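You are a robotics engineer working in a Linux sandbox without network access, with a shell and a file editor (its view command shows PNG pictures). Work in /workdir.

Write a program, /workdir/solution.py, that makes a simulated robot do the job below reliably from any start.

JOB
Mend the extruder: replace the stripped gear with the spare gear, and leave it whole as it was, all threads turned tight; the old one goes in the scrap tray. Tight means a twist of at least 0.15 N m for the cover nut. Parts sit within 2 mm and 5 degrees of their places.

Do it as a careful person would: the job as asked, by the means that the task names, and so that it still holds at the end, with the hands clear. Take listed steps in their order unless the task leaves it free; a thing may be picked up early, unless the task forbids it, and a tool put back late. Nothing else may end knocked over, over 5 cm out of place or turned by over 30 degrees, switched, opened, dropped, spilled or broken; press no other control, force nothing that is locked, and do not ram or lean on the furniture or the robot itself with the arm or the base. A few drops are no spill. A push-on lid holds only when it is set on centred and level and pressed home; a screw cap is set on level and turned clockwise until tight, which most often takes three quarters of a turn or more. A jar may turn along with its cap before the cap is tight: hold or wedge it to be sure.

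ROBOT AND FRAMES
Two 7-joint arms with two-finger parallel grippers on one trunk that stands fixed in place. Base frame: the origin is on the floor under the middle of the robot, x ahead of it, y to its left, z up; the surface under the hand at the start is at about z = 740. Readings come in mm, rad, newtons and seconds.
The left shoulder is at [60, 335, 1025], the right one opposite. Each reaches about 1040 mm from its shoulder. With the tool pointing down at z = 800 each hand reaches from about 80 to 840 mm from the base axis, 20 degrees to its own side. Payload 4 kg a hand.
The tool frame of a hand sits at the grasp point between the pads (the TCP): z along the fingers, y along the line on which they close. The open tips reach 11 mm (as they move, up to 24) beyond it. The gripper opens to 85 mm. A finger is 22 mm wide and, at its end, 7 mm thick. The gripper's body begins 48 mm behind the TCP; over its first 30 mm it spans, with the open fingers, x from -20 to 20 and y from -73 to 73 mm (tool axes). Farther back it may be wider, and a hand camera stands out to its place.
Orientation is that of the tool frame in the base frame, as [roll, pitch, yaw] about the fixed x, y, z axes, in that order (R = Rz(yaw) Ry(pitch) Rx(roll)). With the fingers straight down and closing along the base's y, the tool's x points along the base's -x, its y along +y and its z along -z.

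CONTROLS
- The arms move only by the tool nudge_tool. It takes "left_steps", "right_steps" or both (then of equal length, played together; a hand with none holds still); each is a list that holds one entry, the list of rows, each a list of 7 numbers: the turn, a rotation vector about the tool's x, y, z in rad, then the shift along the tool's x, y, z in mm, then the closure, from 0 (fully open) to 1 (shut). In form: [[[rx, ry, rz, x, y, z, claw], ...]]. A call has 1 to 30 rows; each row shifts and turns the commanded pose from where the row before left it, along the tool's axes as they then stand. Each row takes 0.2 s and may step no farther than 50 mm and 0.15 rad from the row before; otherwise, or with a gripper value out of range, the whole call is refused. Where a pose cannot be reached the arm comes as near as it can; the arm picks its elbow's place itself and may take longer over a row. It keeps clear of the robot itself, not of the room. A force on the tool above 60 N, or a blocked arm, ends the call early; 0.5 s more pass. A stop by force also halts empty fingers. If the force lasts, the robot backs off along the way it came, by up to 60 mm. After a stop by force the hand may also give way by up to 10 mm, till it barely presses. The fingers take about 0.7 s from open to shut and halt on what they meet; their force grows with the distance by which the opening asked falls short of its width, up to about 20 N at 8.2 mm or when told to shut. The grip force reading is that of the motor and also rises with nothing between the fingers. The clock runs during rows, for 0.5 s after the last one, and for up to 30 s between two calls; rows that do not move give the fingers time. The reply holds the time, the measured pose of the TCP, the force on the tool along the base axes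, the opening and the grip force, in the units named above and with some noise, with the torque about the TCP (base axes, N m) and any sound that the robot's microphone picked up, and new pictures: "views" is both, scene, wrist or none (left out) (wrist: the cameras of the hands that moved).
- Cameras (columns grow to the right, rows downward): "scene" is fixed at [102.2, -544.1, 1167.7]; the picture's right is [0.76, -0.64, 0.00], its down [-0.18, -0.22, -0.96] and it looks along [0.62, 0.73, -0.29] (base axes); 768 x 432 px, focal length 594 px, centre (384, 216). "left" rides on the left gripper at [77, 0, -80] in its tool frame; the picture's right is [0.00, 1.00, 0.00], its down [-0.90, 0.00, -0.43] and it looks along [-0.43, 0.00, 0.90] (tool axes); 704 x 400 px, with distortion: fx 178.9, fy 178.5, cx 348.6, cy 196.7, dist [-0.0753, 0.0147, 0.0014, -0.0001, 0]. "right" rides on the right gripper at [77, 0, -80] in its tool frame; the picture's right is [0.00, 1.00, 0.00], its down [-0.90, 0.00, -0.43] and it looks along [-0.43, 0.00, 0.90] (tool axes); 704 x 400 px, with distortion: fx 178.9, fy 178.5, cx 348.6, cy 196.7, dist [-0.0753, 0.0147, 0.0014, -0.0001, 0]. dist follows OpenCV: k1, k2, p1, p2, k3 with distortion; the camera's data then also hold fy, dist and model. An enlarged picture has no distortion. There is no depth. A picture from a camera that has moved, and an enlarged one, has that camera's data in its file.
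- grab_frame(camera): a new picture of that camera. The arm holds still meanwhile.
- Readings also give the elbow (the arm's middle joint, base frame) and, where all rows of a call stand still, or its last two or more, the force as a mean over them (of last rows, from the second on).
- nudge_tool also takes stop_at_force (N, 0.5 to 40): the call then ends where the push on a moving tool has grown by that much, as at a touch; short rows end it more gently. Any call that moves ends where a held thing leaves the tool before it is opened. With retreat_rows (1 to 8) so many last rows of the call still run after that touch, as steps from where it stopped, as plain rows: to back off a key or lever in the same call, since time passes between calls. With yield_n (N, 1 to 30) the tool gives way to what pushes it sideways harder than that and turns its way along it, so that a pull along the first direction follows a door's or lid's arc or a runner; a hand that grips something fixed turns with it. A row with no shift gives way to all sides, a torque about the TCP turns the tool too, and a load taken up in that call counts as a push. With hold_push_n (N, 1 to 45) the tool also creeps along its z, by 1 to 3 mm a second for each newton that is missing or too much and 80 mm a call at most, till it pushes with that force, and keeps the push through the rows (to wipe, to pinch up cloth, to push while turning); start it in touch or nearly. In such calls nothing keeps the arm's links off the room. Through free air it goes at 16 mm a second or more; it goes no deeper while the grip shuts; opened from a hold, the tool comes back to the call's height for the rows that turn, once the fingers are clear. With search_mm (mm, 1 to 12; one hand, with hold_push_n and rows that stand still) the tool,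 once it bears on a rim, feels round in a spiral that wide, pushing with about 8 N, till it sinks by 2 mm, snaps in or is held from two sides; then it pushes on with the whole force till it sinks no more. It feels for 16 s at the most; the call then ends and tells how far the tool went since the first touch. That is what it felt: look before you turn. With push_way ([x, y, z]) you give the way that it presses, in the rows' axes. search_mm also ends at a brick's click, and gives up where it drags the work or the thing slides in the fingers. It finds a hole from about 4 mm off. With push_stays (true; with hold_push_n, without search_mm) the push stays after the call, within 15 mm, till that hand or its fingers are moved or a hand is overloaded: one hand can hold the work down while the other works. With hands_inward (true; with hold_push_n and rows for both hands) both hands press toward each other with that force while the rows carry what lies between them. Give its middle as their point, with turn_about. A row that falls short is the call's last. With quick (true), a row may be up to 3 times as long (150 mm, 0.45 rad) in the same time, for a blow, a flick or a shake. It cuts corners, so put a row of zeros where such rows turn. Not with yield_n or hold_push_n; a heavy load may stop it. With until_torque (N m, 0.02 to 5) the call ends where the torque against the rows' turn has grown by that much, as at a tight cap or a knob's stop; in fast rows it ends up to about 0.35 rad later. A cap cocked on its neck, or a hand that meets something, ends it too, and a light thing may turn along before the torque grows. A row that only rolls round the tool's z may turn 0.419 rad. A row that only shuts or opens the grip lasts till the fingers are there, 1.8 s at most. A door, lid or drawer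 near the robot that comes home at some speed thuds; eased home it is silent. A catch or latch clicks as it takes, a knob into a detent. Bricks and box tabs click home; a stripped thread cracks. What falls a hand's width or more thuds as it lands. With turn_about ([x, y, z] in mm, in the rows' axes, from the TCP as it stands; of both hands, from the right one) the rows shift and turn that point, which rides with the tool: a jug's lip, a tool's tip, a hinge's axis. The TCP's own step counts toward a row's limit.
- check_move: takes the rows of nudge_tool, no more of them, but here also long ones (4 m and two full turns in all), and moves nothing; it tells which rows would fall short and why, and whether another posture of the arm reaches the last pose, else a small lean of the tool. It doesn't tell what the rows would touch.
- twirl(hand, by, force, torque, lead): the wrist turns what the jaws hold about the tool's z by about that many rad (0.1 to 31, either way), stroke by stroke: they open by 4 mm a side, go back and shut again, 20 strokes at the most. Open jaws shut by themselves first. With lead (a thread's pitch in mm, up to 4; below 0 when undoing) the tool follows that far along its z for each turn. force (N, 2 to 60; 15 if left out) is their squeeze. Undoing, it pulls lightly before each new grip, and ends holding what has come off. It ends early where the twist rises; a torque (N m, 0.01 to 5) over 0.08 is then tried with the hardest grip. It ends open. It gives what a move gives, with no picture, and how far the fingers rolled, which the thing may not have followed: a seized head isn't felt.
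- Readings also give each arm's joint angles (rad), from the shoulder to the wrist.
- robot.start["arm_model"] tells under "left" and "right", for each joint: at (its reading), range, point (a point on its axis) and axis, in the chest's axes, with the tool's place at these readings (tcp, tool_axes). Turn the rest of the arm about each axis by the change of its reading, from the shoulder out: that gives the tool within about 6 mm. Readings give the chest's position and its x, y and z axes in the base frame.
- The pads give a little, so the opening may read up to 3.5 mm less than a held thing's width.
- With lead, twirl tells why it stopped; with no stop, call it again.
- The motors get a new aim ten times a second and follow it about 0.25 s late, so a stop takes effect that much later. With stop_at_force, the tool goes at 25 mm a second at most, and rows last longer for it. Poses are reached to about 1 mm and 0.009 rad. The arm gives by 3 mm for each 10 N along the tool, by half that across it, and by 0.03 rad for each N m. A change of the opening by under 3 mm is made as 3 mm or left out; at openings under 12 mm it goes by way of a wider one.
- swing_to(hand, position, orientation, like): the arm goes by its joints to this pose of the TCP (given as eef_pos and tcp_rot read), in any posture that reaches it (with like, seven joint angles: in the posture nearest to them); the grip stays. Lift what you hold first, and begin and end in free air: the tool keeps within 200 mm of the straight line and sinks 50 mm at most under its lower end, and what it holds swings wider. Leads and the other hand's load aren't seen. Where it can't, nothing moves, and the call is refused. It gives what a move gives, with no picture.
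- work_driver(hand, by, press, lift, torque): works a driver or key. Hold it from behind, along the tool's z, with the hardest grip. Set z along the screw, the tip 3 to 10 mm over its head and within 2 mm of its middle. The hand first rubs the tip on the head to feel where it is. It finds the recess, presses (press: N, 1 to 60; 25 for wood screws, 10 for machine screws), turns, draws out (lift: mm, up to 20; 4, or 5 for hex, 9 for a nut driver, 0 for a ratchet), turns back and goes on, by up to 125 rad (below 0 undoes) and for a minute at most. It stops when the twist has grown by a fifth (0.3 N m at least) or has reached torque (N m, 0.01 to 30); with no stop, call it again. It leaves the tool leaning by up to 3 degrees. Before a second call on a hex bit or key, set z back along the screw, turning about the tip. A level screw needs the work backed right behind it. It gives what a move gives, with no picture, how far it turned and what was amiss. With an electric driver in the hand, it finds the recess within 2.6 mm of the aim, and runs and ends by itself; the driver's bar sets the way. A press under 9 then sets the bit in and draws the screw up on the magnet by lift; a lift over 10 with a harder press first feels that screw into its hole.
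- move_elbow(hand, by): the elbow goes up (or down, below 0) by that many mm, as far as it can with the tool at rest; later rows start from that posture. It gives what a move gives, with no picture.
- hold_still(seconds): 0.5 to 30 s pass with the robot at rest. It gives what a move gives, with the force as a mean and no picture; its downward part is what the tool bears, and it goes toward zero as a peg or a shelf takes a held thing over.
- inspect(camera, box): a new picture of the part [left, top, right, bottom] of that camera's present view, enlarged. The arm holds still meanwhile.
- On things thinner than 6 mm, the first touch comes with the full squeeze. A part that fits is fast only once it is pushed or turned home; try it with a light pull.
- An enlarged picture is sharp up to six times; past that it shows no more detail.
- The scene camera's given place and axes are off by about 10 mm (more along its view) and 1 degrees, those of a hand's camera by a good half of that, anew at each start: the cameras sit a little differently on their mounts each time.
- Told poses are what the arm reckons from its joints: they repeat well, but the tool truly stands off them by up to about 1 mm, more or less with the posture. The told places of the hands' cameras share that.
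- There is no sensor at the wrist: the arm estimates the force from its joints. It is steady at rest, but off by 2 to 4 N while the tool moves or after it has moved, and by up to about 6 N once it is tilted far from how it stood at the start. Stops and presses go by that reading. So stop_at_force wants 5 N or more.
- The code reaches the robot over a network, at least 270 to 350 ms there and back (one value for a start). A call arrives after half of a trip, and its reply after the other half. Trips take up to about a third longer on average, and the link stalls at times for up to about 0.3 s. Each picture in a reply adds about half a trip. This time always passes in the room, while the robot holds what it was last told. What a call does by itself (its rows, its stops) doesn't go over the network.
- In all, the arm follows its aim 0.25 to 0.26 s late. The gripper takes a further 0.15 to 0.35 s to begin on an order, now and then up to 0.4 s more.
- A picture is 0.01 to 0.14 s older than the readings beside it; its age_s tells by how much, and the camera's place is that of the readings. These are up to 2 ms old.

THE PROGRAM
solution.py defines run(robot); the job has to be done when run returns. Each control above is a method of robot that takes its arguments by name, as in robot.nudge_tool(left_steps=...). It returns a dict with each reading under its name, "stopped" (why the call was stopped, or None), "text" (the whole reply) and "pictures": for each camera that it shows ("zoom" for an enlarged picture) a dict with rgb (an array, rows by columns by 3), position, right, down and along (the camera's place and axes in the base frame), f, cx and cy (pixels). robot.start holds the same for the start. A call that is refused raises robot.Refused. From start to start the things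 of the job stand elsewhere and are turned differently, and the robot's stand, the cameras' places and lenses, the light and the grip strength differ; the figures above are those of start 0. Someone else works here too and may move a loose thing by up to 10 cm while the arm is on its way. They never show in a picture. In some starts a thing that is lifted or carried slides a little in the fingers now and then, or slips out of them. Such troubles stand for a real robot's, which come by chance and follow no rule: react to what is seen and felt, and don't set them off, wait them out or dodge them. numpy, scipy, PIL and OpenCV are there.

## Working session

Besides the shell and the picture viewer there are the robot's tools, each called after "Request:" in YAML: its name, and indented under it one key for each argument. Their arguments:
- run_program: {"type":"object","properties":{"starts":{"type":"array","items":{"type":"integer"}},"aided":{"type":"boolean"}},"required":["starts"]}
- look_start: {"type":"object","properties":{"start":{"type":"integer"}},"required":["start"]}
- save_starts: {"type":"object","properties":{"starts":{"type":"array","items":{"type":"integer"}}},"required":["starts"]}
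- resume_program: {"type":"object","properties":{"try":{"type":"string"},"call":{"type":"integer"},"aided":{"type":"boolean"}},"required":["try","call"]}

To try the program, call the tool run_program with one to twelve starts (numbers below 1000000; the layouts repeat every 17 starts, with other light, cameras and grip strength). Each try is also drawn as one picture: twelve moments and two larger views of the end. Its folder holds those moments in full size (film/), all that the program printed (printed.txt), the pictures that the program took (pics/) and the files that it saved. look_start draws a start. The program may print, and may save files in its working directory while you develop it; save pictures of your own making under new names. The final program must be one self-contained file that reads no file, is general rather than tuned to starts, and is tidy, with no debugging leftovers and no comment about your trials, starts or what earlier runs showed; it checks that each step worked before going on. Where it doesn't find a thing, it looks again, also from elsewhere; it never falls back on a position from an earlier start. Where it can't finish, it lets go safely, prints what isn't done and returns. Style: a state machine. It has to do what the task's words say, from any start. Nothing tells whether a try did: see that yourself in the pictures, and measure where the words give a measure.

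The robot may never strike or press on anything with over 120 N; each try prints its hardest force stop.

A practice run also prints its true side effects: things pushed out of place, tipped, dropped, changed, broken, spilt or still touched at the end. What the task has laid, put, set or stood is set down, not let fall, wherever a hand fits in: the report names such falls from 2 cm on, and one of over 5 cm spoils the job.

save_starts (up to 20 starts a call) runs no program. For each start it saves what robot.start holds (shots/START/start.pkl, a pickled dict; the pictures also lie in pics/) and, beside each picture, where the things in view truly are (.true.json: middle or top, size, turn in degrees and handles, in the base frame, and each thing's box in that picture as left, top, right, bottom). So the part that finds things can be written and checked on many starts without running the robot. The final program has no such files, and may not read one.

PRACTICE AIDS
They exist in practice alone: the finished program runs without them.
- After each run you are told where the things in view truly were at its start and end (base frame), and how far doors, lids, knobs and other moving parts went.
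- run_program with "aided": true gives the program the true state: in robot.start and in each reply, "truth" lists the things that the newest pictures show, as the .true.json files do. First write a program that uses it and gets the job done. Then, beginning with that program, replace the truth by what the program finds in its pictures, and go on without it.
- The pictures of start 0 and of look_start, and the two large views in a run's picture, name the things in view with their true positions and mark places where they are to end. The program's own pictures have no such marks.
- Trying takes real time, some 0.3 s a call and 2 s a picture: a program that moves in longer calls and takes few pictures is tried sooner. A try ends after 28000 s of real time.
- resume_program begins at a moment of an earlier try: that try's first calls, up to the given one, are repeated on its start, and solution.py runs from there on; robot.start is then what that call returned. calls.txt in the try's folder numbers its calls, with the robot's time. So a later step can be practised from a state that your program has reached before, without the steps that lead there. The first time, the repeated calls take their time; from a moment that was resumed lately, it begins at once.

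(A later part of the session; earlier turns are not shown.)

View /workdir/dev/m.png

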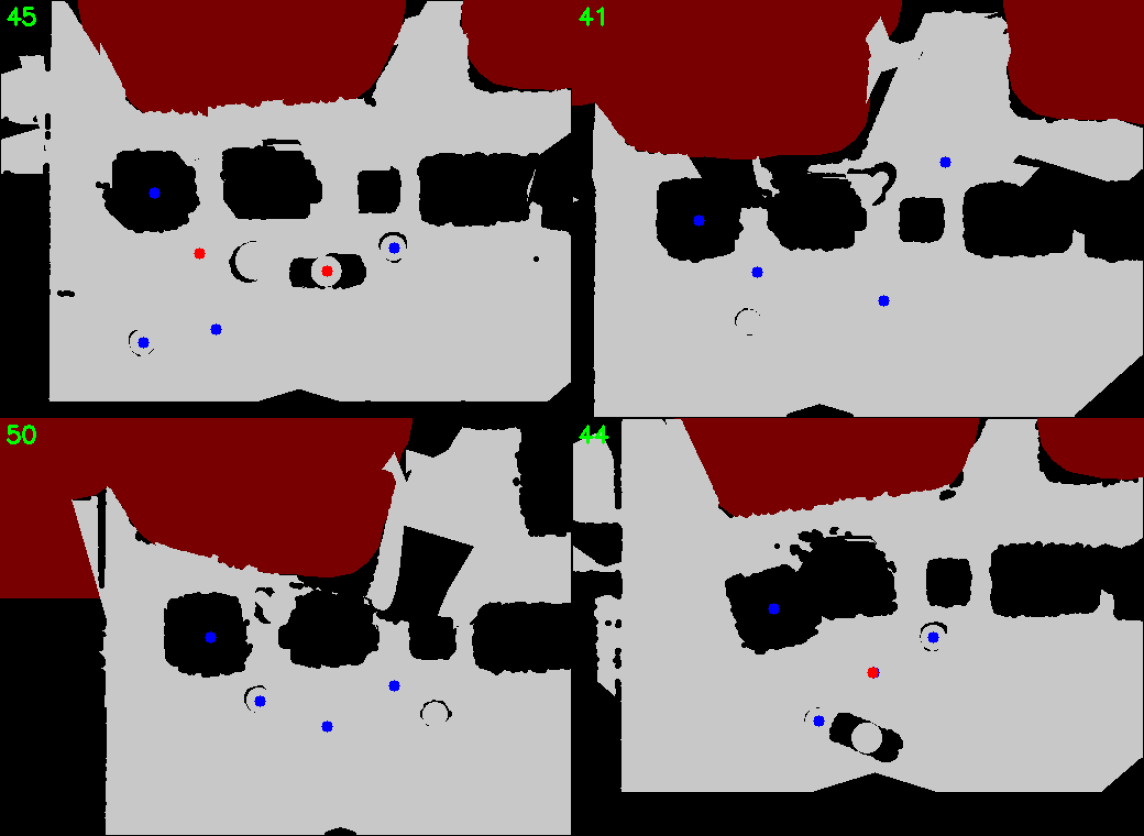

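Request:
run_program:
  starts: [52,53,54,55,56,57,58,59,60,61,62,63]

```text
start 52: the program ran to its end; ended at 1243 s after 350 calls; force stops 0; side effects: none; picture: runs/038_start52/film.png
truly, at the start (base frame, mm): spare gear middle [605.0, -216.0, 759.0], turned 43.0 degrees; extruder cover middle [581.0, -77.0, 825.0], turned -90.0 degrees; cover nut middle [581.0, -32.0, 837.0], turned -90.0 degrees; cover nut middle [581.0, -122.0, 837.0], turned -90.0 degrees; stripped gear middle [581.0, -87.0, 808.0], turned -84.0 degrees; scrap tray top [561.0, 58.0, 744.0], turned 88.0 degrees; scrap tray middle [561.0, 58.0, 749.0], turned -92.0 degrees; red fuse middle [555.0, -419.0, 756.0], turned -90.0 degrees; blue motor driver middle [607.0, -374.0, 759.0], turned -90.0 degrees
truly, at the end (base frame, mm): spare gear middle [581.0, -86.0, 808.0], turned 24.0 degrees; extruder cover middle [580.0, -76.0, 825.0], turned -90.0 degrees; cover nut middle [581.0, -32.0, 837.0], turned -127.0 degrees; cover nut middle [581.0, -122.0, 837.0], turned -127.0 degrees; stripped gear middle [559.0, 59.0, 763.0], turned -103.0 degrees; scrap tray top [561.0, 58.0, 744.0], turned 88.0 degrees; red fuse middle [555.0, -419.0, 756.0], turned -90.0 degrees; blue motor driver middle [607.0, -374.0, 759.0], turned -90.0 degrees; wireless module middle [555.0, -464.0, 754.0], turned -90.0 degrees; gold motor driver middle [607.0, -419.0, 759.0], turned -90.0 degrees; blue motor driver middle [607.0, -464.0, 759.0], turned -90.0 degrees; blue motor driver middle [607.0, -509.0, 759.0], turned -90.0 degrees; scrap tray middle [561.0, 58.0, 749.0], turned -92.0 degrees
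The extruder is mended.
clock 1243.3 calls 350 pics 69 cpu 27

start 53: the program ran to its end; ended at 415 s after 155 calls; force stops 0; side effects: none; picture: runs/038_start53/film.png
truly, at the start (base frame, mm): spare gear middle [706.0, -243.0, 759.0], turned 172.0 degrees; extruder cover middle [631.0, -126.0, 825.0], turned -90.0 degrees; cover nut middle [631.0, -81.0, 837.0], turned -90.0 degrees; cover nut middle [631.0, -171.0, 837.0], turned -90.0 degrees; stripped gear middle [631.0, -136.0, 808.0], turned -84.0 degrees; scrap tray top [631.0, 89.0, 744.0], turned 90.0 degrees; scrap tray middle [631.0, 89.0, 749.0], turned -90.0 degrees; yellow fuse middle [605.0, -424.0, 756.0], turned -90.0 degrees; red fuse middle [605.0, -469.0, 756.0], turned -90.0 degrees; blue motor driver middle [657.0, -424.0, 759.0], turned -90.0 degrees; wireless module middle [605.0, -514.0, 754.0], turned -90.0 degrees; gold motor driver middle [657.0, -469.0, 759.0], turned -90.0 degrees; blue motor driver middle [657.0, -514.0, 759.0], turned -90.0 degrees
truly, at the end (base frame, mm): spare gear middle [706.0, -243.0, 759.0], turned 172.0 degrees; extruder cover middle [631.0, -126.0, 825.0], turned -90.0 degrees; cover nut middle [631.0, -81.0, 837.0], turned -90.0 degrees; cover nut middle [538.0, -250.0, 747.0], turned -90.0 degrees; stripped gear middle [631.0, -136.0, 808.0], turned -84.0 degrees; scrap tray top [631.0, 89.0, 744.0], turned 90.0 degrees; scrap tray middle [631.0, 89.0, 749.0], turned -90.0 degrees; extruder leaflet middle [894.0, -135.0, 873.0], turned -93.0 degrees; blue motor driver middle [657.0, -424.0, 759.0], turned -90.0 degrees; yellow fuse middle [605.0, -424.0, 756.0], turned -90.0 degrees; gold motor driver middle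 [657.0, -469.0, 759.0], turned -90.0 degrees; red fuse middle [605.0, -469.0, 756.0], turned -90.0 degrees; blue motor driver middle [657.0, -514.0, 759.0], turned -90.0 degrees; wireless module middle [605.0, -514.0, 754.0], turned -90.0 degrees
unscrew: the right arm falls short
unscrew: the right arm falls short
unscrew: the right arm falls short
unscrew: the right arm falls short
unscrew: the right arm falls short
unscrew: the right arm falls short
unscrew: the right arm falls short
unscrew: the right arm falls short
Not done: scrap the stripped gear, fit the spare gear, refit the cover, tighten the nuts
clock 414.5 calls 155 pics 39 cpu 13

start 54: the program ran to its end; ended at 1257 s after 365 calls; force stops 0; side effects: none; picture: runs/038_start54/film.png
truly, at the start (base frame, mm): spare gear middle [665.0, 32.0, 759.0], turned -109.0 degrees; extruder cover middle [681.0, -76.0, 825.0], turned -90.0 degrees; cover nut middle [681.0, -31.0, 837.0], turned -90.0 degrees; cover nut middle [681.0, -121.0, 837.0], turned -90.0 degrees; stripped gear middle [681.0, -86.0, 808.0], turned -84.0 degrees; scrap tray top [681.0, 139.0, 744.0], turned 90.0 degrees; yellow fuse middle [655.0, -374.0, 756.0], turned -90.0 degrees; red fuse middle [655.0, -419.0, 756.0], turned -90.0 degrees; blue motor driver middle [707.0, -374.0, 759.0], turned -90.0 degrees; scrap tray middle [681.0, 139.0, 749.0], turned -90.0 degrees; wireless module middle [655.0, -464.0, 754.0], turned -90.0 degrees; gold motor driver middle [707.0, -419.0, 759.0], turned -90.0 degrees; blue motor driver middle [707.0, -464.0, 759.0], turned -90.0 degrees
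truly, at the end (base frame, mm): spare gear middle [681.0, -86.0, 808.0], turned -108.0 degrees; extruder cover middle [681.0, -76.0, 825.0], turned -90.0 degrees; cover nut middle [681.0, -31.0, 837.0], turned -119.0 degrees; cover nut middle [681.0, -121.0, 837.0], turned -119.0 degrees; stripped gear middle [685.0, 143.0, 762.0], turned -159.0 degrees; scrap tray top [681.0, 139.0, 744.0], turned 90.0 degrees; yellow fuse middle [655.0, -374.0, 756.0], turned -90.0 degrees; red fuse middle [655.0, -419.0, 756.0], turned -90.0 degrees; wireless module middle [655.0, -464.0, 754.0], turned -90.0 degrees; blue motor driver middle [707.0, -374.0, 759.0], turned -90.0 degrees; gold motor driver middle [707.0, -419.0, 759.0], turned -90.0 degrees; scrap tray middle [681.0, 139.0, 749.0], turned -90.0 degrees; blue motor driver middle [707.0, -464.0, 759.0], turned -90.0 degrees
scrap_gear: the stripped gear does not stand where it was set down
The extruder is mended.
clock 1256.6 calls 365 pics 73 cpu 33

start 55: the program ran to its end; ended at 1302 s after 400 calls; force stops 0; side effects: none; picture: runs/038_start55/film.png
truly, at the start (base frame, mm): spare gear middle [790.0, -192.0, 759.0], turned 173.0 degrees; extruder cover middle [681.0, -26.0, 825.0], turned -90.0 degrees; cover nut middle [681.0, 19.0, 837.0], turned -90.0 degrees; cover nut middle [681.0, -71.0, 837.0], turned -90.0 degrees; stripped gear middle [681.0, -36.0, 808.0], turned -84.0 degrees; scrap tray top [725.0, 103.0, 744.0], turned -64.0 degrees; wireless module middle [655.0, -414.0, 754.0], turned -90.0 degrees; blue motor driver middle [707.0, -324.0, 759.0], turned -90.0 degrees; gold motor driver middle [707.0, -369.0, 759.0], turned -90.0 degrees; blue motor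 driver middle [707.0, -414.0, 759.0], turned -90.0 degrees; blue motor driver middle [707.0, -459.0, 759.0], turned -90.0 degrees
truly, at the end (base frame, mm): spare gear middle [681.0, -37.0, 808.0], turned 132.0 degrees; extruder cover middle [680.0, -27.0, 825.0], turned -90.0 degrees; cover nut middle [681.0, 19.0, 837.0], turned 62.0 degrees; cover nut middle [681.0, -71.0, 837.0], turned -114.0 degrees; stripped gear middle [720.0, 98.0, 763.0], turned -90.0 degrees; scrap tray top [725.0, 103.0, 744.0], turned -64.0 degrees; wireless module middle [655.0, -414.0, 754.0], turned -90.0 degrees; blue motor driver middle [707.0, -324.0, 759.0], turned -90.0 degrees; gold motor driver middle [707.0, -369.0, 759.0], turned -90.0 degrees; blue motor driver middle [707.0, -414.0, 759.0], turned -90.0 degrees; blue motor driver middle [707.0, -459.0, 759.0], turned -90.0 degrees
scrap_gear: the stripped gear does not stand where it was set down
screw_on: the fingers did not close on the cover nut
The extruder is mended.
clock 1301.9 calls 400 pics 79 cpu 40

start 56: the program ran to its end; ended at 1243 s after 364 calls; force stops 0; side effects: none; picture: runs/038_start56/film.png
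truly, at the start (base frame, mm): spare gear middle [707.0, -247.0, 759.0], turned -8.0 degrees; extruder cover middle [631.0, -76.0, 825.0], turned -90.0 degrees; cover nut middle [631.0, -31.0, 837.0], turned -90.0 degrees; cover nut middle [631.0, -121.0, 837.0], turned -90.0 degrees; stripped gear middle [631.0, -86.0, 808.0], turned -84.0 degrees; scrap tray top [631.0, 139.0, 744.0], turned 90.0 degrees; scrap tray middle [631.0, 139.0, 749.0], turned -90.0 degrees; yellow fuse middle [605.0, -374.0, 756.0], turned -90.0 degrees; red fuse middle [605.0, -419.0, 756.0], turned -90.0 degrees; blue motor driver middle [657.0, -374.0, 759.0], turned -90.0 degrees; gold motor driver middle [657.0, -419.0, 759.0], turned -90.0 degrees; wireless module middle [605.0, -464.0, 754.0], turned -90.0 degrees; blue motor driver middle [657.0, -464.0, 759.0], turned -90.0 degrees; blue motor driver middle [657.0, -509.0, 759.0], turned -90.0 degrees
truly, at the end (base frame, mm): spare gear middle [631.0, -86.0, 808.0], turned -12.0 degrees; extruder cover middle [631.0, -76.0, 825.0], turned -90.0 degrees; cover nut middle [631.0, -31.0, 837.0], turned -113.0 degrees; cover nut middle [631.0, -121.0, 837.0], turned -112.0 degrees; stripped gear middle [630.0, 139.0, 763.0], turned -96.0 degrees; scrap tray top [631.0, 139.0, 744.0], turned 90.0 degrees; yellow fuse middle [605.0, -374.0, 756.0], turned -90.0 degrees; red fuse middle [605.0, -419.0, 756.0], turned -90.0 degrees; wireless module middle [605.0, -464.0, 754.0], turned -90.0 degrees; blue motor driver middle [657.0, -374.0, 759.0], turned -90.0 degrees; gold motor driver middle [657.0, -419.0, 759.0], turned -90.0 degrees; scrap tray middle [631.0, 139.0, 749.0], turned -90.0 degrees; blue motor driver middle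 [657.0, -464.0, 759.0], turned -90.0 degrees; blue motor driver middle [657.0, -509.0, 759.0], turned -90.0 degrees
The extruder is mended.
clock 1242.5 calls 364 pics 71 cpu 27

start 57: the program ran to its end; ended at 1271 s after 372 calls; force stops 0; side effects: none; picture: runs/038_start57/film.png
truly, at the start (base frame, mm): spare gear middle [623.0, -120.0, 759.0], turned 135.0 degrees; extruder cover middle [631.0, -26.0, 825.0], turned -90.0 degrees; cover nut middle [631.0, 19.0, 837.0], turned -90.0 degrees; cover nut middle [631.0, -71.0, 837.0], turned -90.0 degrees; stripped gear middle [631.0, -36.0, 808.0], turned -84.0 degrees; scrap tray top [658.0, 100.0, 744.0], turned 162.0 degrees; yellow fuse middle [605.0, -324.0, 756.0], turned -90.0 degrees; red fuse middle [605.0, -369.0, 756.0], turned -90.0 degrees; scrap tray middle [658.0, 100.0, 749.0], turned -18.0 degrees; blue motor driver middle [657.0, -324.0, 759.0], turned -90.0 degrees; gold motor driver middle [657.0, -369.0, 759.0], turned -90.0 degrees; wireless module middle [605.0, -414.0, 754.0], turned -90.0 degrees; blue motor driver middle [657.0, -414.0, 759.0], turned -90.0 degrees; blue motor driver middle [657.0, -459.0, 759.0], turned -90.0 degrees; extruder leaflet middle [842.0, 12.0, 873.0], turned -88.0 degrees
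truly, at the end (base frame, mm): spare gear middle [631.0, -37.0, 808.0], turned -168.0 degrees; extruder cover middle [631.0, -26.0, 825.0], turned -90.0 degrees; cover nut middle [631.0, 19.0, 837.0], turned -121.0 degrees; cover nut middle [631.0, -71.0, 837.0], turned -122.0 degrees; stripped gear middle [658.0, 99.0, 763.0], turned -109.0 degrees; scrap tray top [658.0, 100.0, 744.0], turned 162.0 degrees; yellow fuse middle [605.0, -324.0, 756.0], turned -90.0 degrees; red fuse middle [605.0, -369.0, 756.0], turned -90.0 degrees; wireless module middle [605.0, -414.0, 754.0], turned -90.0 degrees; blue motor driver middle [657.0, -324.0, 759.0], turned -90.0 degrees; gold motor driver middle [657.0, -369.0, 759.0], turned -90.0 degrees; blue motor driver middle [657.0, -414.0, 759.0], turned -90.0 degrees; blue motor driver middle [657.0, -459.0, 759.0], turned -90.0 degrees; scrap tray middle [658.0, 100.0, 749.0], turned -18.0 degrees
fit_cover: the cover is not where it was
The extruder is mended.
clock 1270.7 calls 372 pics 78 cpu 36

start 58: the program ran to its end; ended at 1362 s after 414 calls; force stops 0; side effects: none; picture: runs/038_start58/film.png
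truly, at the start (base frame, mm): spare gear middle [399.0, 96.0, 759.0], turned -85.0 degrees; extruder cover middle [581.0, 73.0, 825.0], turned -90.0 degrees; cover nut middle [581.0, 118.0, 837.0], turned -90.0 degrees; cover nut middle [581.0, 28.0, 837.0], turned -90.0 degrees; stripped gear middle [581.0, 63.0, 808.0], turned -84.0 degrees; scrap tray top [581.0, 289.0, 744.0], turned 90.0 degrees; scrap tray middle [581.0, 289.0, 749.0], turned -90.0 degrees; yellow fuse middle [555.0, -224.0, 756.0], turned -90.0 degrees; red fuse middle [555.0, -269.0, 756.0], turned -90.0 degrees; blue motor driver middle [607.0, -224.0, 759.0], turned -90.0 degrees; gold motor driver middle [607.0, -269.0, 759.0], turned -90.0 degrees; wireless module middle [555.0, -314.0, 754.0], turned -90.0 degrees; blue motor driver middle [607.0, -314.0, 759.0], turned -90.0 degrees
truly, at the end (base frame, mm): spare gear middle [581.0, 63.0, 808.0], turned -60.0 degrees; extruder cover middle [581.0, 73.0, 825.0], turned -90.0 degrees; cover nut middle [581.0, 118.0, 837.0], turned 35.0 degrees; cover nut middle [581.0, 28.0, 837.0], turned -140.0 degrees; stripped gear middle [580.0, 288.0, 763.0], turned -108.0 degrees; scrap tray top [581.0, 288.0, 744.0], turned 90.0 degrees; red fuse middle [555.0, -269.0, 756.0], turned -90.0 degrees; wireless module middle [555.0, -314.0, 754.0], turned -90.0 degrees; yellow fuse middle [555.0, -224.0, 756.0], turned -90.0 degrees; scrap tray middle [581.0, 288.0, 749.0], turned -90.0 degrees; blue motor driver middle [607.0, -314.0, 759.0], turned -90.0 degrees; gold motor driver middle [607.0, -269.0, 759.0], turned -90.0 degrees; blue motor driver middle [607.0, -359.0, 759.0], turned -90.0 degrees; blue motor driver middle [607.0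, -224.0, 759.0], turned -90.0 degrees
lift_cover: something is in the way of the cover
lift_cover: no hand could get round the cover
lift_cover: no hand could get round the cover
The extruder is mended.
clock 1362.2 calls 414 pics 82 cpu 50

start 59: the program ran to its end; ended at 1342 s after 400 calls; force stops 0; side effects: none; picture: runs/038_start59/film.png
truly, at the start (base frame, mm): spare gear middle [707.0, 11.0, 759.0], turned -39.0 degrees; extruder cover middle [631.0, -26.0, 825.0], turned -90.0 degrees; cover nut middle [631.0, 19.0, 837.0], turned -90.0 degrees; cover nut middle [631.0, -71.0, 837.0], turned -90.0 degrees; stripped gear middle [631.0, -36.0, 808.0], turned -84.0 degrees; scrap tray top [649.0, 112.0, 744.0], turned 92.0 degrees; yellow fuse middle [605.0, -324.0, 756.0], turned -90.0 degrees; blue motor driver middle [657.0, -324.0, 759.0], turned -90.0 degrees; wireless module middle [605.0, -414.0, 754.0], turned -90.0 degrees; gold motor driver middle [657.0, -369.0, 759.0], turned -90.0 degrees; blue motor driver middle [657.0, -414.0, 759.0], turned -90.0 degrees; scrap tray middle [649.0, 112.0, 749.0], turned -88.0 degrees; blue motor driver middle [657.0, -459.0, 759.0], turned -90.0 degrees
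truly, at the end (base frame, mm): spare gear middle [631.0, -36.0, 808.0], turned -12.0 degrees; extruder cover middle [631.0, -27.0, 825.0], turned -90.0 degrees; cover nut middle [631.0, 19.0, 837.0], turned 39.0 degrees; cover nut middle [631.0, -71.0, 837.0], turned -125.0 degrees; stripped gear middle [648.0, 113.0, 763.0], turned -107.0 degrees; scrap tray top [649.0, 112.0, 744.0], turned 92.0 degrees; yellow fuse middle [605.0, -324.0, 756.0], turned -90.0 degrees; red fuse middle [605.0, -369.0, 756.0], turned -90.0 degrees; wireless module middle [605.0, -414.0, 754.0], turned -90.0 degrees; blue motor driver middle [657.0, -324.0, 759.0], turned -90.0 degrees; gold motor driver middle [657.0, -369.0, 759.0], turned -90.0 degrees; blue motor driver middle [657.0, -414.0, 759.0], turned -90.0 degrees; blue motor driver middle [657.0, -459.0, 759.0], turned -90.0 degrees; scrap tray middle [649.0, 112.0, 749.0], turned -88.0 degrees
unscrew: the cover nut slipped out of the fingers
fit_cover: the cover slipped out of the fingers
The extruder is mended.
clock 1341.7 calls 400 pics 80 cpu 40

start 60: the program ran to its end; ended at 1242 s after 365 calls; force stops 0; side effects: none; picture: runs/038_start60/film.png
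truly, at the start (base frame, mm): spare gear middle [687.0, -120.0, 759.0], turned -24.0 degrees; extruder cover middle [631.0, -26.0, 825.0], turned -90.0 degrees; cover nut middle [631.0, 19.0, 837.0], turned -90.0 degrees; cover nut middle [631.0, -71.0, 837.0], turned -90.0 degrees; stripped gear middle [631.0, -36.0, 808.0], turned -84.0 degrees; scrap tray top [631.0, 189.0, 744.0], turned 90.0 degrees; scrap tray middle [631.0, 189.0, 749.0], turned -90.0 degrees; yellow fuse middle [605.0, -324.0, 756.0], turned -90.0 degrees; red fuse middle [605.0, -369.0, 756.0], turned -90.0 degrees; blue motor driver middle [657.0, -324.0, 759.0], turned -90.0 degrees; gold motor driver middle [657.0, -369.0, 759.0], turned -90.0 degrees; wireless module middle [605.0, -414.0, 754.0], turned -90.0 degrees
truly, at the end (base frame, mm): spare gear middle [631.0, -36.0, 808.0], turned -36.0 degrees; extruder cover middle [632.0, -26.0, 825.0], turned -90.0 degrees; cover nut middle [631.0, 19.0, 837.0], turned -133.0 degrees; cover nut middle [631.0, -71.0, 837.0], turned -132.0 degrees; stripped gear middle [628.0, 192.0, 763.0], turned -106.0 degrees; scrap tray top [631.0, 189.0, 744.0], turned 90.0 degrees; yellow fuse middle [605.0, -324.0, 756.0], turned -90.0 degrees; red fuse middle [605.0, -369.0, 756.0], turned -90.0 degrees; wireless module middle [605.0, -414.0, 754.0], turned -90.0 degrees; blue motor driver middle [657.0, -324.0, 759.0], turned -90.0 degrees; gold motor driver middle [657.0, -369.0, 759.0], turned -90.0 degrees; scrap tray middle [631.0, 189.0, 749.0], turned -90.0 degrees; blue motor driver middle [657.0, -414.0, 759.0], turned -90.0 degrees; blue motor driver middle [657.0, -459.0, 759.0], turned -90.0 degrees
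The extruder is mended.
clock 1242.2 calls 365 pics 71 cpu 27

start 61: the program ran to its end; ended at 1444 s after 470 calls; force stops 0; side effects: none; picture: runs/038_start61/film.png
truly, at the start (base frame, mm): spare gear middle [523.0, 113.0, 759.0], turned 5.0 degrees; extruder cover middle [681.0, 24.0, 825.0], turned -90.0 degrees; cover nut middle [681.0, 69.0, 837.0], turned -90.0 degrees; cover nut middle [681.0, -21.0, 837.0], turned -90.0 degrees; stripped gear middle [681.0, 14.0, 808.0], turned -84.0 degrees; scrap tray top [634.0, 153.0, 744.0], turned 18.0 degrees; scrap tray middle [634.0, 153.0, 749.0], turned -162.0 degrees
truly, at the end (base frame, mm): spare gear middle [681.0, 14.0, 808.0], turned 36.0 degrees; extruder cover middle [682.0, 24.0, 825.0], turned -90.0 degrees; cover nut middle [681.0, 69.0, 837.0], turned 47.0 degrees; cover nut middle [681.0, -21.0, 837.0], turned -132.0 degrees; stripped gear middle [634.0, 152.0, 763.0], turned -102.0 degrees; scrap tray top [634.0, 153.0, 744.0], turned 18.0 degrees; yellow fuse middle [655.0, -274.0, 756.0], turned -90.0 degrees; wireless module middle [655.0, -364.0, 754.0], turned -90.0 degrees; scrap tray middle [634.0, 153.0, 749.0], turned -162.0 degrees; gold motor driver middle [707.0, -319.0, 759.0], turned -90.0 degrees; blue motor driver middle [707.0, -274.0, 759.0], turned -90.0 degrees; blue motor driver middle [707.0, -364.0, 759.0], turned -90.0 degrees; blue motor driver middle [707.0, -409.0, 759.0], turned -90.0 degrees
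fit_cover: the cover is not where it was
fit_cover: the cover slipped out of the fingers
fit_cover: the cover slipped out of the fingers
The extruder is mended.
clock 1444.1 calls 470 pics 95 cpu 53

start 62: the program ran to its end; ended at 1272 s after 369 calls; force stops 0; side effects: none; picture: runs/038_start62/film.png
truly, at the start (base frame, mm): spare gear middle [505.0, 56.0, 759.0], turned -10.0 degrees; extruder cover middle [631.0, 23.0, 825.0], turned -90.0 degrees; cover nut middle [631.0, 68.0, 837.0], turned -90.0 degrees; cover nut middle [631.0, -22.0, 837.0], turned -90.0 degrees; stripped gear middle [631.0, 13.0, 808.0], turned -84.0 degrees; scrap tray top [631.0, 239.0, 744.0], turned 90.0 degrees; scrap tray middle [631.0, 239.0, 749.0], turned -90.0 degrees; blue motor driver middle [657.0, -274.0, 759.0], turned -90.0 degrees
truly, at the end (base frame, mm): spare gear middle [631.0, 13.0, 808.0], turned 13.0 degrees; extruder cover middle [632.0, 24.0, 825.0], turned -90.0 degrees; cover nut middle [631.0, 68.0, 837.0], turned 43.0 degrees; cover nut middle [631.0, -22.0, 837.0], turned -137.0 degrees; stripped gear middle [631.0, 239.0, 763.0], turned -108.0 degrees; scrap tray top [631.0, 238.0, 744.0], turned 90.0 degrees; wireless module middle [605.0, -364.0, 754.0], turned -90.0 degrees; scrap tray middle [631.0, 238.0, 749.0], turned -90.0 degrees; gold motor driver middle [657.0, -319.0, 759.0], turned -90.0 degrees; blue motor driver middle [657.0, -274.0, 759.0], turned -90.0 degrees; blue motor driver middle [657.0, -364.0, 759.0], turned -90.0 degrees; blue motor driver middle [657.0, -409.0, 759.0], turned -90.0 degrees
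The extruder is mended.
clock 1271.4 calls 369 pics 72 cpu 27

start 63: the program ran to its end; ended at 1282 s after 360 calls; force stops 0; side effects: none; picture: runs/038_start63/film.png
truly, at the start (base frame, mm): spare gear middle [551.0, -32.0, 759.0], turned -99.0 degrees; extruder cover middle [681.0, -76.0, 825.0], turned -90.0 degrees; cover nut middle [681.0, -31.0, 837.0], turned -90.0 degrees; cover nut middle [681.0, -121.0, 837.0], turned -90.0 degrees; stripped gear middle [681.0, -86.0, 808.0], turned -84.0 degrees; scrap tray top [681.0, 139.0, 744.0], turned 90.0 degrees; yellow fuse middle [655.0, -374.0, 756.0], turned -90.0 degrees; blue motor driver middle [707.0, -374.0, 759.0], turned -90.0 degrees; wireless module middle [655.0, -464.0, 754.0], turned -90.0 degrees; gold motor driver middle [707.0, -419.0, 759.0], turned -90.0 degrees; scrap tray middle [681.0, 139.0, 749.0], turned -90.0 degrees; blue motor driver middle [707.0, -464.0, 759.0], turned -90.0 degrees
truly, at the end (base frame, mm): spare gear middle [681.0, -86.0, 808.0], turned -108.0 degrees; extruder cover middle [680.0, -76.0, 825.0], turned -90.0 degrees; cover nut middle [681.0, -31.0, 837.0], turned -123.0 degrees; cover nut middle [681.0, -121.0, 837.0], turned -123.0 degrees; stripped gear middle [682.0, 139.0, 763.0], turned -168.0 degrees; scrap tray top [681.0, 139.0, 744.0], turned 90.0 degrees; yellow fuse middle [655.0, -374.0, 756.0], turned -90.0 degrees; wireless module middle [655.0, -464.0, 754.0], turned -90.0 degrees; blue motor driver middle [707.0, -374.0, 759.0], turned -90.0 degrees; gold motor driver middle [707.0, -419.0, 759.0], turned -90.0 degrees; scrap tray middle [681.0, 139.0, 749.0], turned -90.0 degrees; blue motor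 driver middle [707.0, -464.0, 759.0], turned -90.0 degrees
The extruder is mended.
clock 1281.8 calls 360 pics 74 cpu 28
```

```bash
cd /workdir/dev; awk '/=== STATE unscrew/{c++} c>=2' ../runs/038_start53/log.txt | head -36 | cut -c1-170; echo; awk '/=== STATE lift_cover/{c++} c>=1' ../runs/038_start58/log.txt | sed 's/; the commanded.*//; s/stopped in row/row/' | grep -v "close_views\|wind_to\|FIT fit_freely" | sed -n 12,62p | cut -c1-175
```

```text
=== STATE unscrew after call 81
82 t331 r unscrew>reach_for>rise>move  [537.8, -250.0, 884.3] y-0.53 F [2.4, 0.6, -2.2] Tz -0.04 w 38.8 0.1  
83 t332 r unscrew>reach_for>open  [537.8, -250.3, 884.7] y-0.52 F [2.3, 0.6, -2.1] Tz -0.05 w 38.8 0.0  
84 t334 r unscrew>reach_for>travel>move  [628.6, -88.2, 891.8] y-0.53 F [-0.5, -1.9, -1.2] Tz 0.07 w 38.5 0.1  
   86 FIT measure cover nut q0.87 [630.9 -80.8 839.9] y89.9 l0.0 moved [-0.   0.2 -0. ] 
87 t337 r unscrew>reach_for>move  [629.3, -88.6, 892.0] y-0.53 F [-1.0, -2.1, -1.3] Tz -0.01 w 38.8 0.0  
   89 FIT measure cover nut q0.85 [630.8 -81.  839.9] y89.9 l0.0 moved [-0.2 -0.2  0. ] 
90 t340 r unscrew>reach_for>lower>move  [629.4, -88.4, 890.2] y-0.53 F [-0.4, -1.7, -2.4] Tz 0.05 w 38.8 0.1  
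91 t342 r unscrew>reach_for>lower>move  [629.8, -86.1, 884.3] y-0.53 F [0.5, -1.6, -0.8] Tz 0.03 w 38.5 0.1  
!!! SETBACK the right arm falls short
=== STATE unscrew after call 91
92 t343 r unscrew>reach_for>open  [629.8, -86.2, 884.6] y-0.53 F [0.6, -1.7, -0.8] Tz 0.03 w 38.5 0.0  
93 t344 r unscrew>reach_for>travel>move  [629.7, -86.5, 885.6] y-0.53 F [0.7, -1.5, -1.0] Tz 0.05 w 38.8 0.0  
   95 FIT measure cover nut q0.87 [630.8 -81.1 839.8] y89.9 l0.0 moved [-0.  -0.1 -0.1] 
96 t347 r unscrew>reach_for>move  [629.9, -86.2, 886.7] y-0.53 F [0.5, -0.8, -0.5] Tz 0.05 w 38.8 0.0  
   98 FIT measure cover nut q0.86 [631.  -81.1 839.9] y89.9 l0.0 moved [0.2 0.  0.1] 
99 t350 r unscrew>reach_for>lower>move  [630.3, -86.3, 886.9] y-0.53 F [0.7, -0.7, -0.4] Tz 0.02 w 38.5 0.0  
100 t352 r unscrew>reach_for>lower>move  [629.9, -85.6, 882.9] y-0.53 F [1.4, -0.6, 1.6] Tz 0.08 w 38.5 0.1  
!!! SETBACK the right arm falls short
=== STATE unscrew after call 100
101 t353 r unscrew>reach_for>open  [629.9, -85.6, 882.9] y-0.53 F [1.5, -0.5, 1.6] Tz 0.09 w 38.5 0.1  
102 t354 r unscrew>reach_for>travel>move  [631.5, -85.8, 885.0] y-0.67 F [0.1, -0.3, 0.6] Tz 0.04 w 38.8 0.0  
   104 FIT measure cover nut q0.84 [631.  -81.  839.8] y89.9 l0.0 moved [-0.   0.1 -0. ] 
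105 t357 r unscrew>reach_for>move  [631.4, -86.3, 885.8] y-0.74 F [0.7, 0.0, 0.3] Tz -0.13 w 38.5 0.0  
   107 FIT measure cover nut q0.82 [630.9 -81.  839.9] y89.9 l0.0 moved [-0.   0.1  0.1] 
108 t361 r unscrew>reach_for>lower>move  [633.4, -86.2, 883.6] y-0.96 F [0.5, -0.9, 1.0] Tz -0.03 w 38.8 0.0  
109 t362 r unscrew>reach_for>lower>move  [633.4, -86.3, 883.5] y-0.98 F [1.1, -0.6, 0.7] Tz 0.04 w 38.8 0.0  
!!! SETBACK the right arm falls short
=== STATE unscrew after call 109
110 t363 r unscrew>reach_for>open  [633.4, -86.3, 883.4] y-0.98 F [1.1, -0.7, 0.8] Tz 0.04 w 38.8 0.1  
111 t364 r unscrew>reach_for>travel>move  [633.0, -86.5, 885.2] y-1.11 F [0.2, -0.5, -1.4] Tz 0.05 w 38.8 0.0  
   113 FIT measure cover nut q0.85 [631.1 -81.  839.8] y89.9 l0.0 moved [ 0.1 -0.1 -0.1] 
114 t368 r unscrew>reach_for>move  [633.9, -87.2, 887.6] y-1.23 F [0.5, -1.5, -1.2] Tz 0.04 w 38.8 0.1  
   116 FIT measure cover nut q0.82 [630.8 -81.1 840. ] y89.9 l0.0 moved [-0.3 -0.1  0.2] 
117 t371 r unscrew>reach_for>lower>move  [634.1, -86.8, 884.4] y-1.50 F [1.0, -0.4, -1.3] Tz 0.07 w 38.5 0.0  
118 t373 r unscrew>reach_for>lower>move  [634.1, -87.0, 884.4] y-1.50 F [0.9, -0.5, -1.3] Tz 0.07 w 38.5 0.1  

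133 t603 l lift_cover>take>grasp>shut  [581.5, 73.8, 846.3] y1.57 F [1.6, -2.5, -0.5] Tz -0.07 w 32.0 44.4  
136 t608 l lift_cover>take>lift>feel {'stop_at_force': 14} [582.0, 74.0, 872.1] y1.57 F [0.5, -3.4, -2.1] Tz -0.1 w 32.0 44.3  
137 t608 l lift_cover>take>lift>rise>move  [581.6, 74.0, 883.2] y1.57 F [0.0, -2.7, -1.2] Tz -0.12 w 32.0 44.8  
138 t610 l lift_cover>park>carry>travel>move  [558.0, 54.9, 883.8] y1.57 F [0.0, -1.2, -1.5] Tz -0.08 w 32.0 44.8  
   140 FIT steady cover q0.81 [558.2  54.8 863.9] y90.1 l0.1 moved [ 0.  -0.  -1.1] 
   140 FIT slid cover q0.81 [558.2  54.8 864. ] y90.1 l0.1 moved [ 0.  -0.  -1.1] 
141 t614 l lift_cover>park>carry>move  [555.3, 52.7, 881.3] y1.58 F [0.6, -1.9, -1.4] Tz -0.1 w 32.0 45.1  
142 t616 l lift_cover>park>set_down>feel {'stop_at_force': 6} [551.4, 50.3, 876.2] y1.59 F [0.2, -1.6, -1.3] Tz -0.21 w 32.0 44.5  
143 t618 l lift_cover>park>set_down>feel {'stop_at_force': 6} [545.8, 46.3, 870.1] y1.59 F [1.1, -1.8, -1.1] Tz -0.11 w 32.0 43.9  
144 t619 l lift_cover>park>set_down>feel {'stop_at_force': 6} [543.8, 45.1, 866.5] y1.59 F [1.3, -1.2, -0.5] Tz -0.04 w 32.0 44.7  
!!! SETBACK something is in the way of the cover
145 t620 l let_go>park>carry>travel>rise>move  [544.7, 45.7, 886.9] y1.60 F [2.2, -2.0, -1.8] Tz -0.08 w 32.0 44.6  
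146 t621 l let_go>park>carry>travel>move  [544.7, 45.8, 886.7] y1.60 F [2.2, -2.0, -1.8] Tz -0.09 w 32.0 44.8  
   148 FIT steady cover q0.78 [544.8  45.1 866.9] y91.6 l1.3 moved [ 0. -0. -0.] 
   148 FIT slid cover q0.78 [544.8  45.1 867. ] y91.6 l1.3 moved [ 0. -0.  0.] 
149 t626 l let_go>park>carry>move  [539.1, 42.4, 881.7] y1.60 F [3.1, -2.2, -2.6] Tz -0.06 w 32.0 44.7  
150 t627 l let_go>park>set_down>feel {'stop_at_force': 6} [533.3, 40.0, 875.4] y1.60 F [2.3, -1.4, -1.4] Tz -0.05 w 32.0 44.8  
151 t628 l let_go>park>set_down>feel {'stop_at_force': 6} [532.5, 38.3, 873.0] y1.60 F [1.6, -1.0, -2.1] Tz -0.06 w 32.0 44.8  
152 t630 l let_go>park>set_down>feel {'stop_at_force': 6} [531.5, 37.6, 871.3] y1.61 F [1.8, -1.2, -2.2] Tz -0.19 w 32.0 44.8  
!!! SETBACK something is in the way of the cover
153 t635 l let_go>feel {'stop_at_force': 6} [530.4, 37.4, 814.9] y1.60 F [0.5, -1.1, -0.3] Tz -0.1 w 32.0 44.4 row 21 (left hand): the force on the tool changed by as much as 
154 t636 l let_go>release>open  [527.3, 37.2, 813.6] y1.59 F [-6.9, 0.2, -1.4] Tz -0.12 w 40.4 0.1  
155 t638 l let_go>release>move  [530.9, 37.3, 844.5] y1.60 F [0.8, -1.6, -0.4] Tz -0.13 w 41.2 0.0  
156 t640 l let_go>rise>move  [529.1, 37.4, 883.5] y1.60 F [1.7, -2.4, -1.4] Tz -0.08 w 41.2 0.1  
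=== RECOVER after call 156
157 t642 l recover>find_again>search>travel>move  [530.9, 39.0, 884.8] y1.60 F [1.3, -2.4, -1.8] Tz -0.03 w 41.2 0.1  
   159 SPOTS cover [[528, 42], [588, -114]]
   159 SPOTS cover [[696, 92], [730, -4], [522, 28]]
162 t653 l recover>take>reach_for>draw_clear>open  [530.9, 39.0, 884.9] y1.60 F [1.4, -2.4, -1.8] Tz -0.03 w 41.2 0.1  
163 t655 l recover>take>reach_for>draw_clear>travel>move  [529.6, 40.0, 883.2] y0.87 F [2.5, -0.7, -1.2] Tz -0.15 w 41.2 0.0  
164 t658 l recover>take>reach_for>draw_clear>travel>move  [530.2, 41.5, 787.8] y0.15 F [0.9, -1.4, -0.4] Tz -0.07 w 41.2 0.0  
165 t658 l recover>take>reach_for>draw_clear>feel {'stop_at_force': 6} [530.6, 41.6, 788.2] y0.15 F [1.0, -1.3, -0.4] Tz -0.08 w 41.2 0.1  
!!! SETBACK no hand could get round the cover
166 t660 l let_go>rise>move  [530.9, 43.4, 873.5] y0.15 F [1.7, -1.1, -1.1] Tz 0.04 w 41.2 0.2  
=== RECOVER after call 166
167 t661 l recover>find_again>search>travel>rise>move  [530.5, 44.2, 883.3] y0.15 F [2.3, -0.8, -1.0] Tz -0.08 w 41.2 0.1  
168 t662 l recover>find_again>search>travel>move  [535.5, 44.6, 893.7] y0.18 F [2.0, -1.3, -1.5] Tz -0.11 w 41.2 0.0  
   170 SPOTS cover [[530, 40], [566, -242]]
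   170 SPOTS cover [[514, 36], [580, -258], [680, 56]]
173 t674 l recover>take>reach_for>draw_clear>open  [535.3, 44.6, 893.3] y0.18 F [1.9, -1.2, -1.5] Tz -0.11 w 41.2 0.0  
174 t675 l recover>take>reach_for>draw_clear>travel>move  [535.3, 44.0, 892.6] y0.18 F [1.7, -0.9, -1.0] Tz -0.1 w 41.2 0.0  
175 t676 l recover>take>reach_for>draw_clear>travel>move  [533.0, 42.5, 823.2] y0.17 F [1.7, -2.6, -0.3] Tz -0.16 w 41.2 0.1  
176 t681 l recover>take>reach_for>draw_clear>feel {'stop_at_force': 6} [530.5, 41.3, 777.3] y0.15 F [2.1, -1.6, 0.5] Tz -0.04 w 41.2 0.0 row 19 (left hand): the force on the t
177 t684 l recover>take>reach_for>draw_clear {'hold_push_n': 8} [492.9, 35.9, 772.3] y0.15 F [3.6, -1.8, 7.8] Tz -0.09 w 41.2 1.2  
!!! SETBACK no hand could get round the cover
178 t686 l let_go>rise>move  [492.2, 36.2, 880.2] y0.15 F [0.3, -2.1, -0.4] Tz -0.06 w 41.2 0.0  
=== RECOVER after call 178
179 t687 l recover>find_again>search>travel>rise>move  [491.7, 36.5, 884.1] y0.15 F [0.9, -1.8, -0.2] Tz -0.11 w 41.2 0.1  
180 t688 l recover>find_again>search>travel>move  [498.0, 37.4, 890.1] y0.17 F [0.1, -1.5, -1.2] Tz -0.23 w 41.2 0.1  
   182 SPOTS cover [[492, 34], [574, -198], [338, 268]]
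   182 SPOTS cover [[562, -266], [530, 72]]
```

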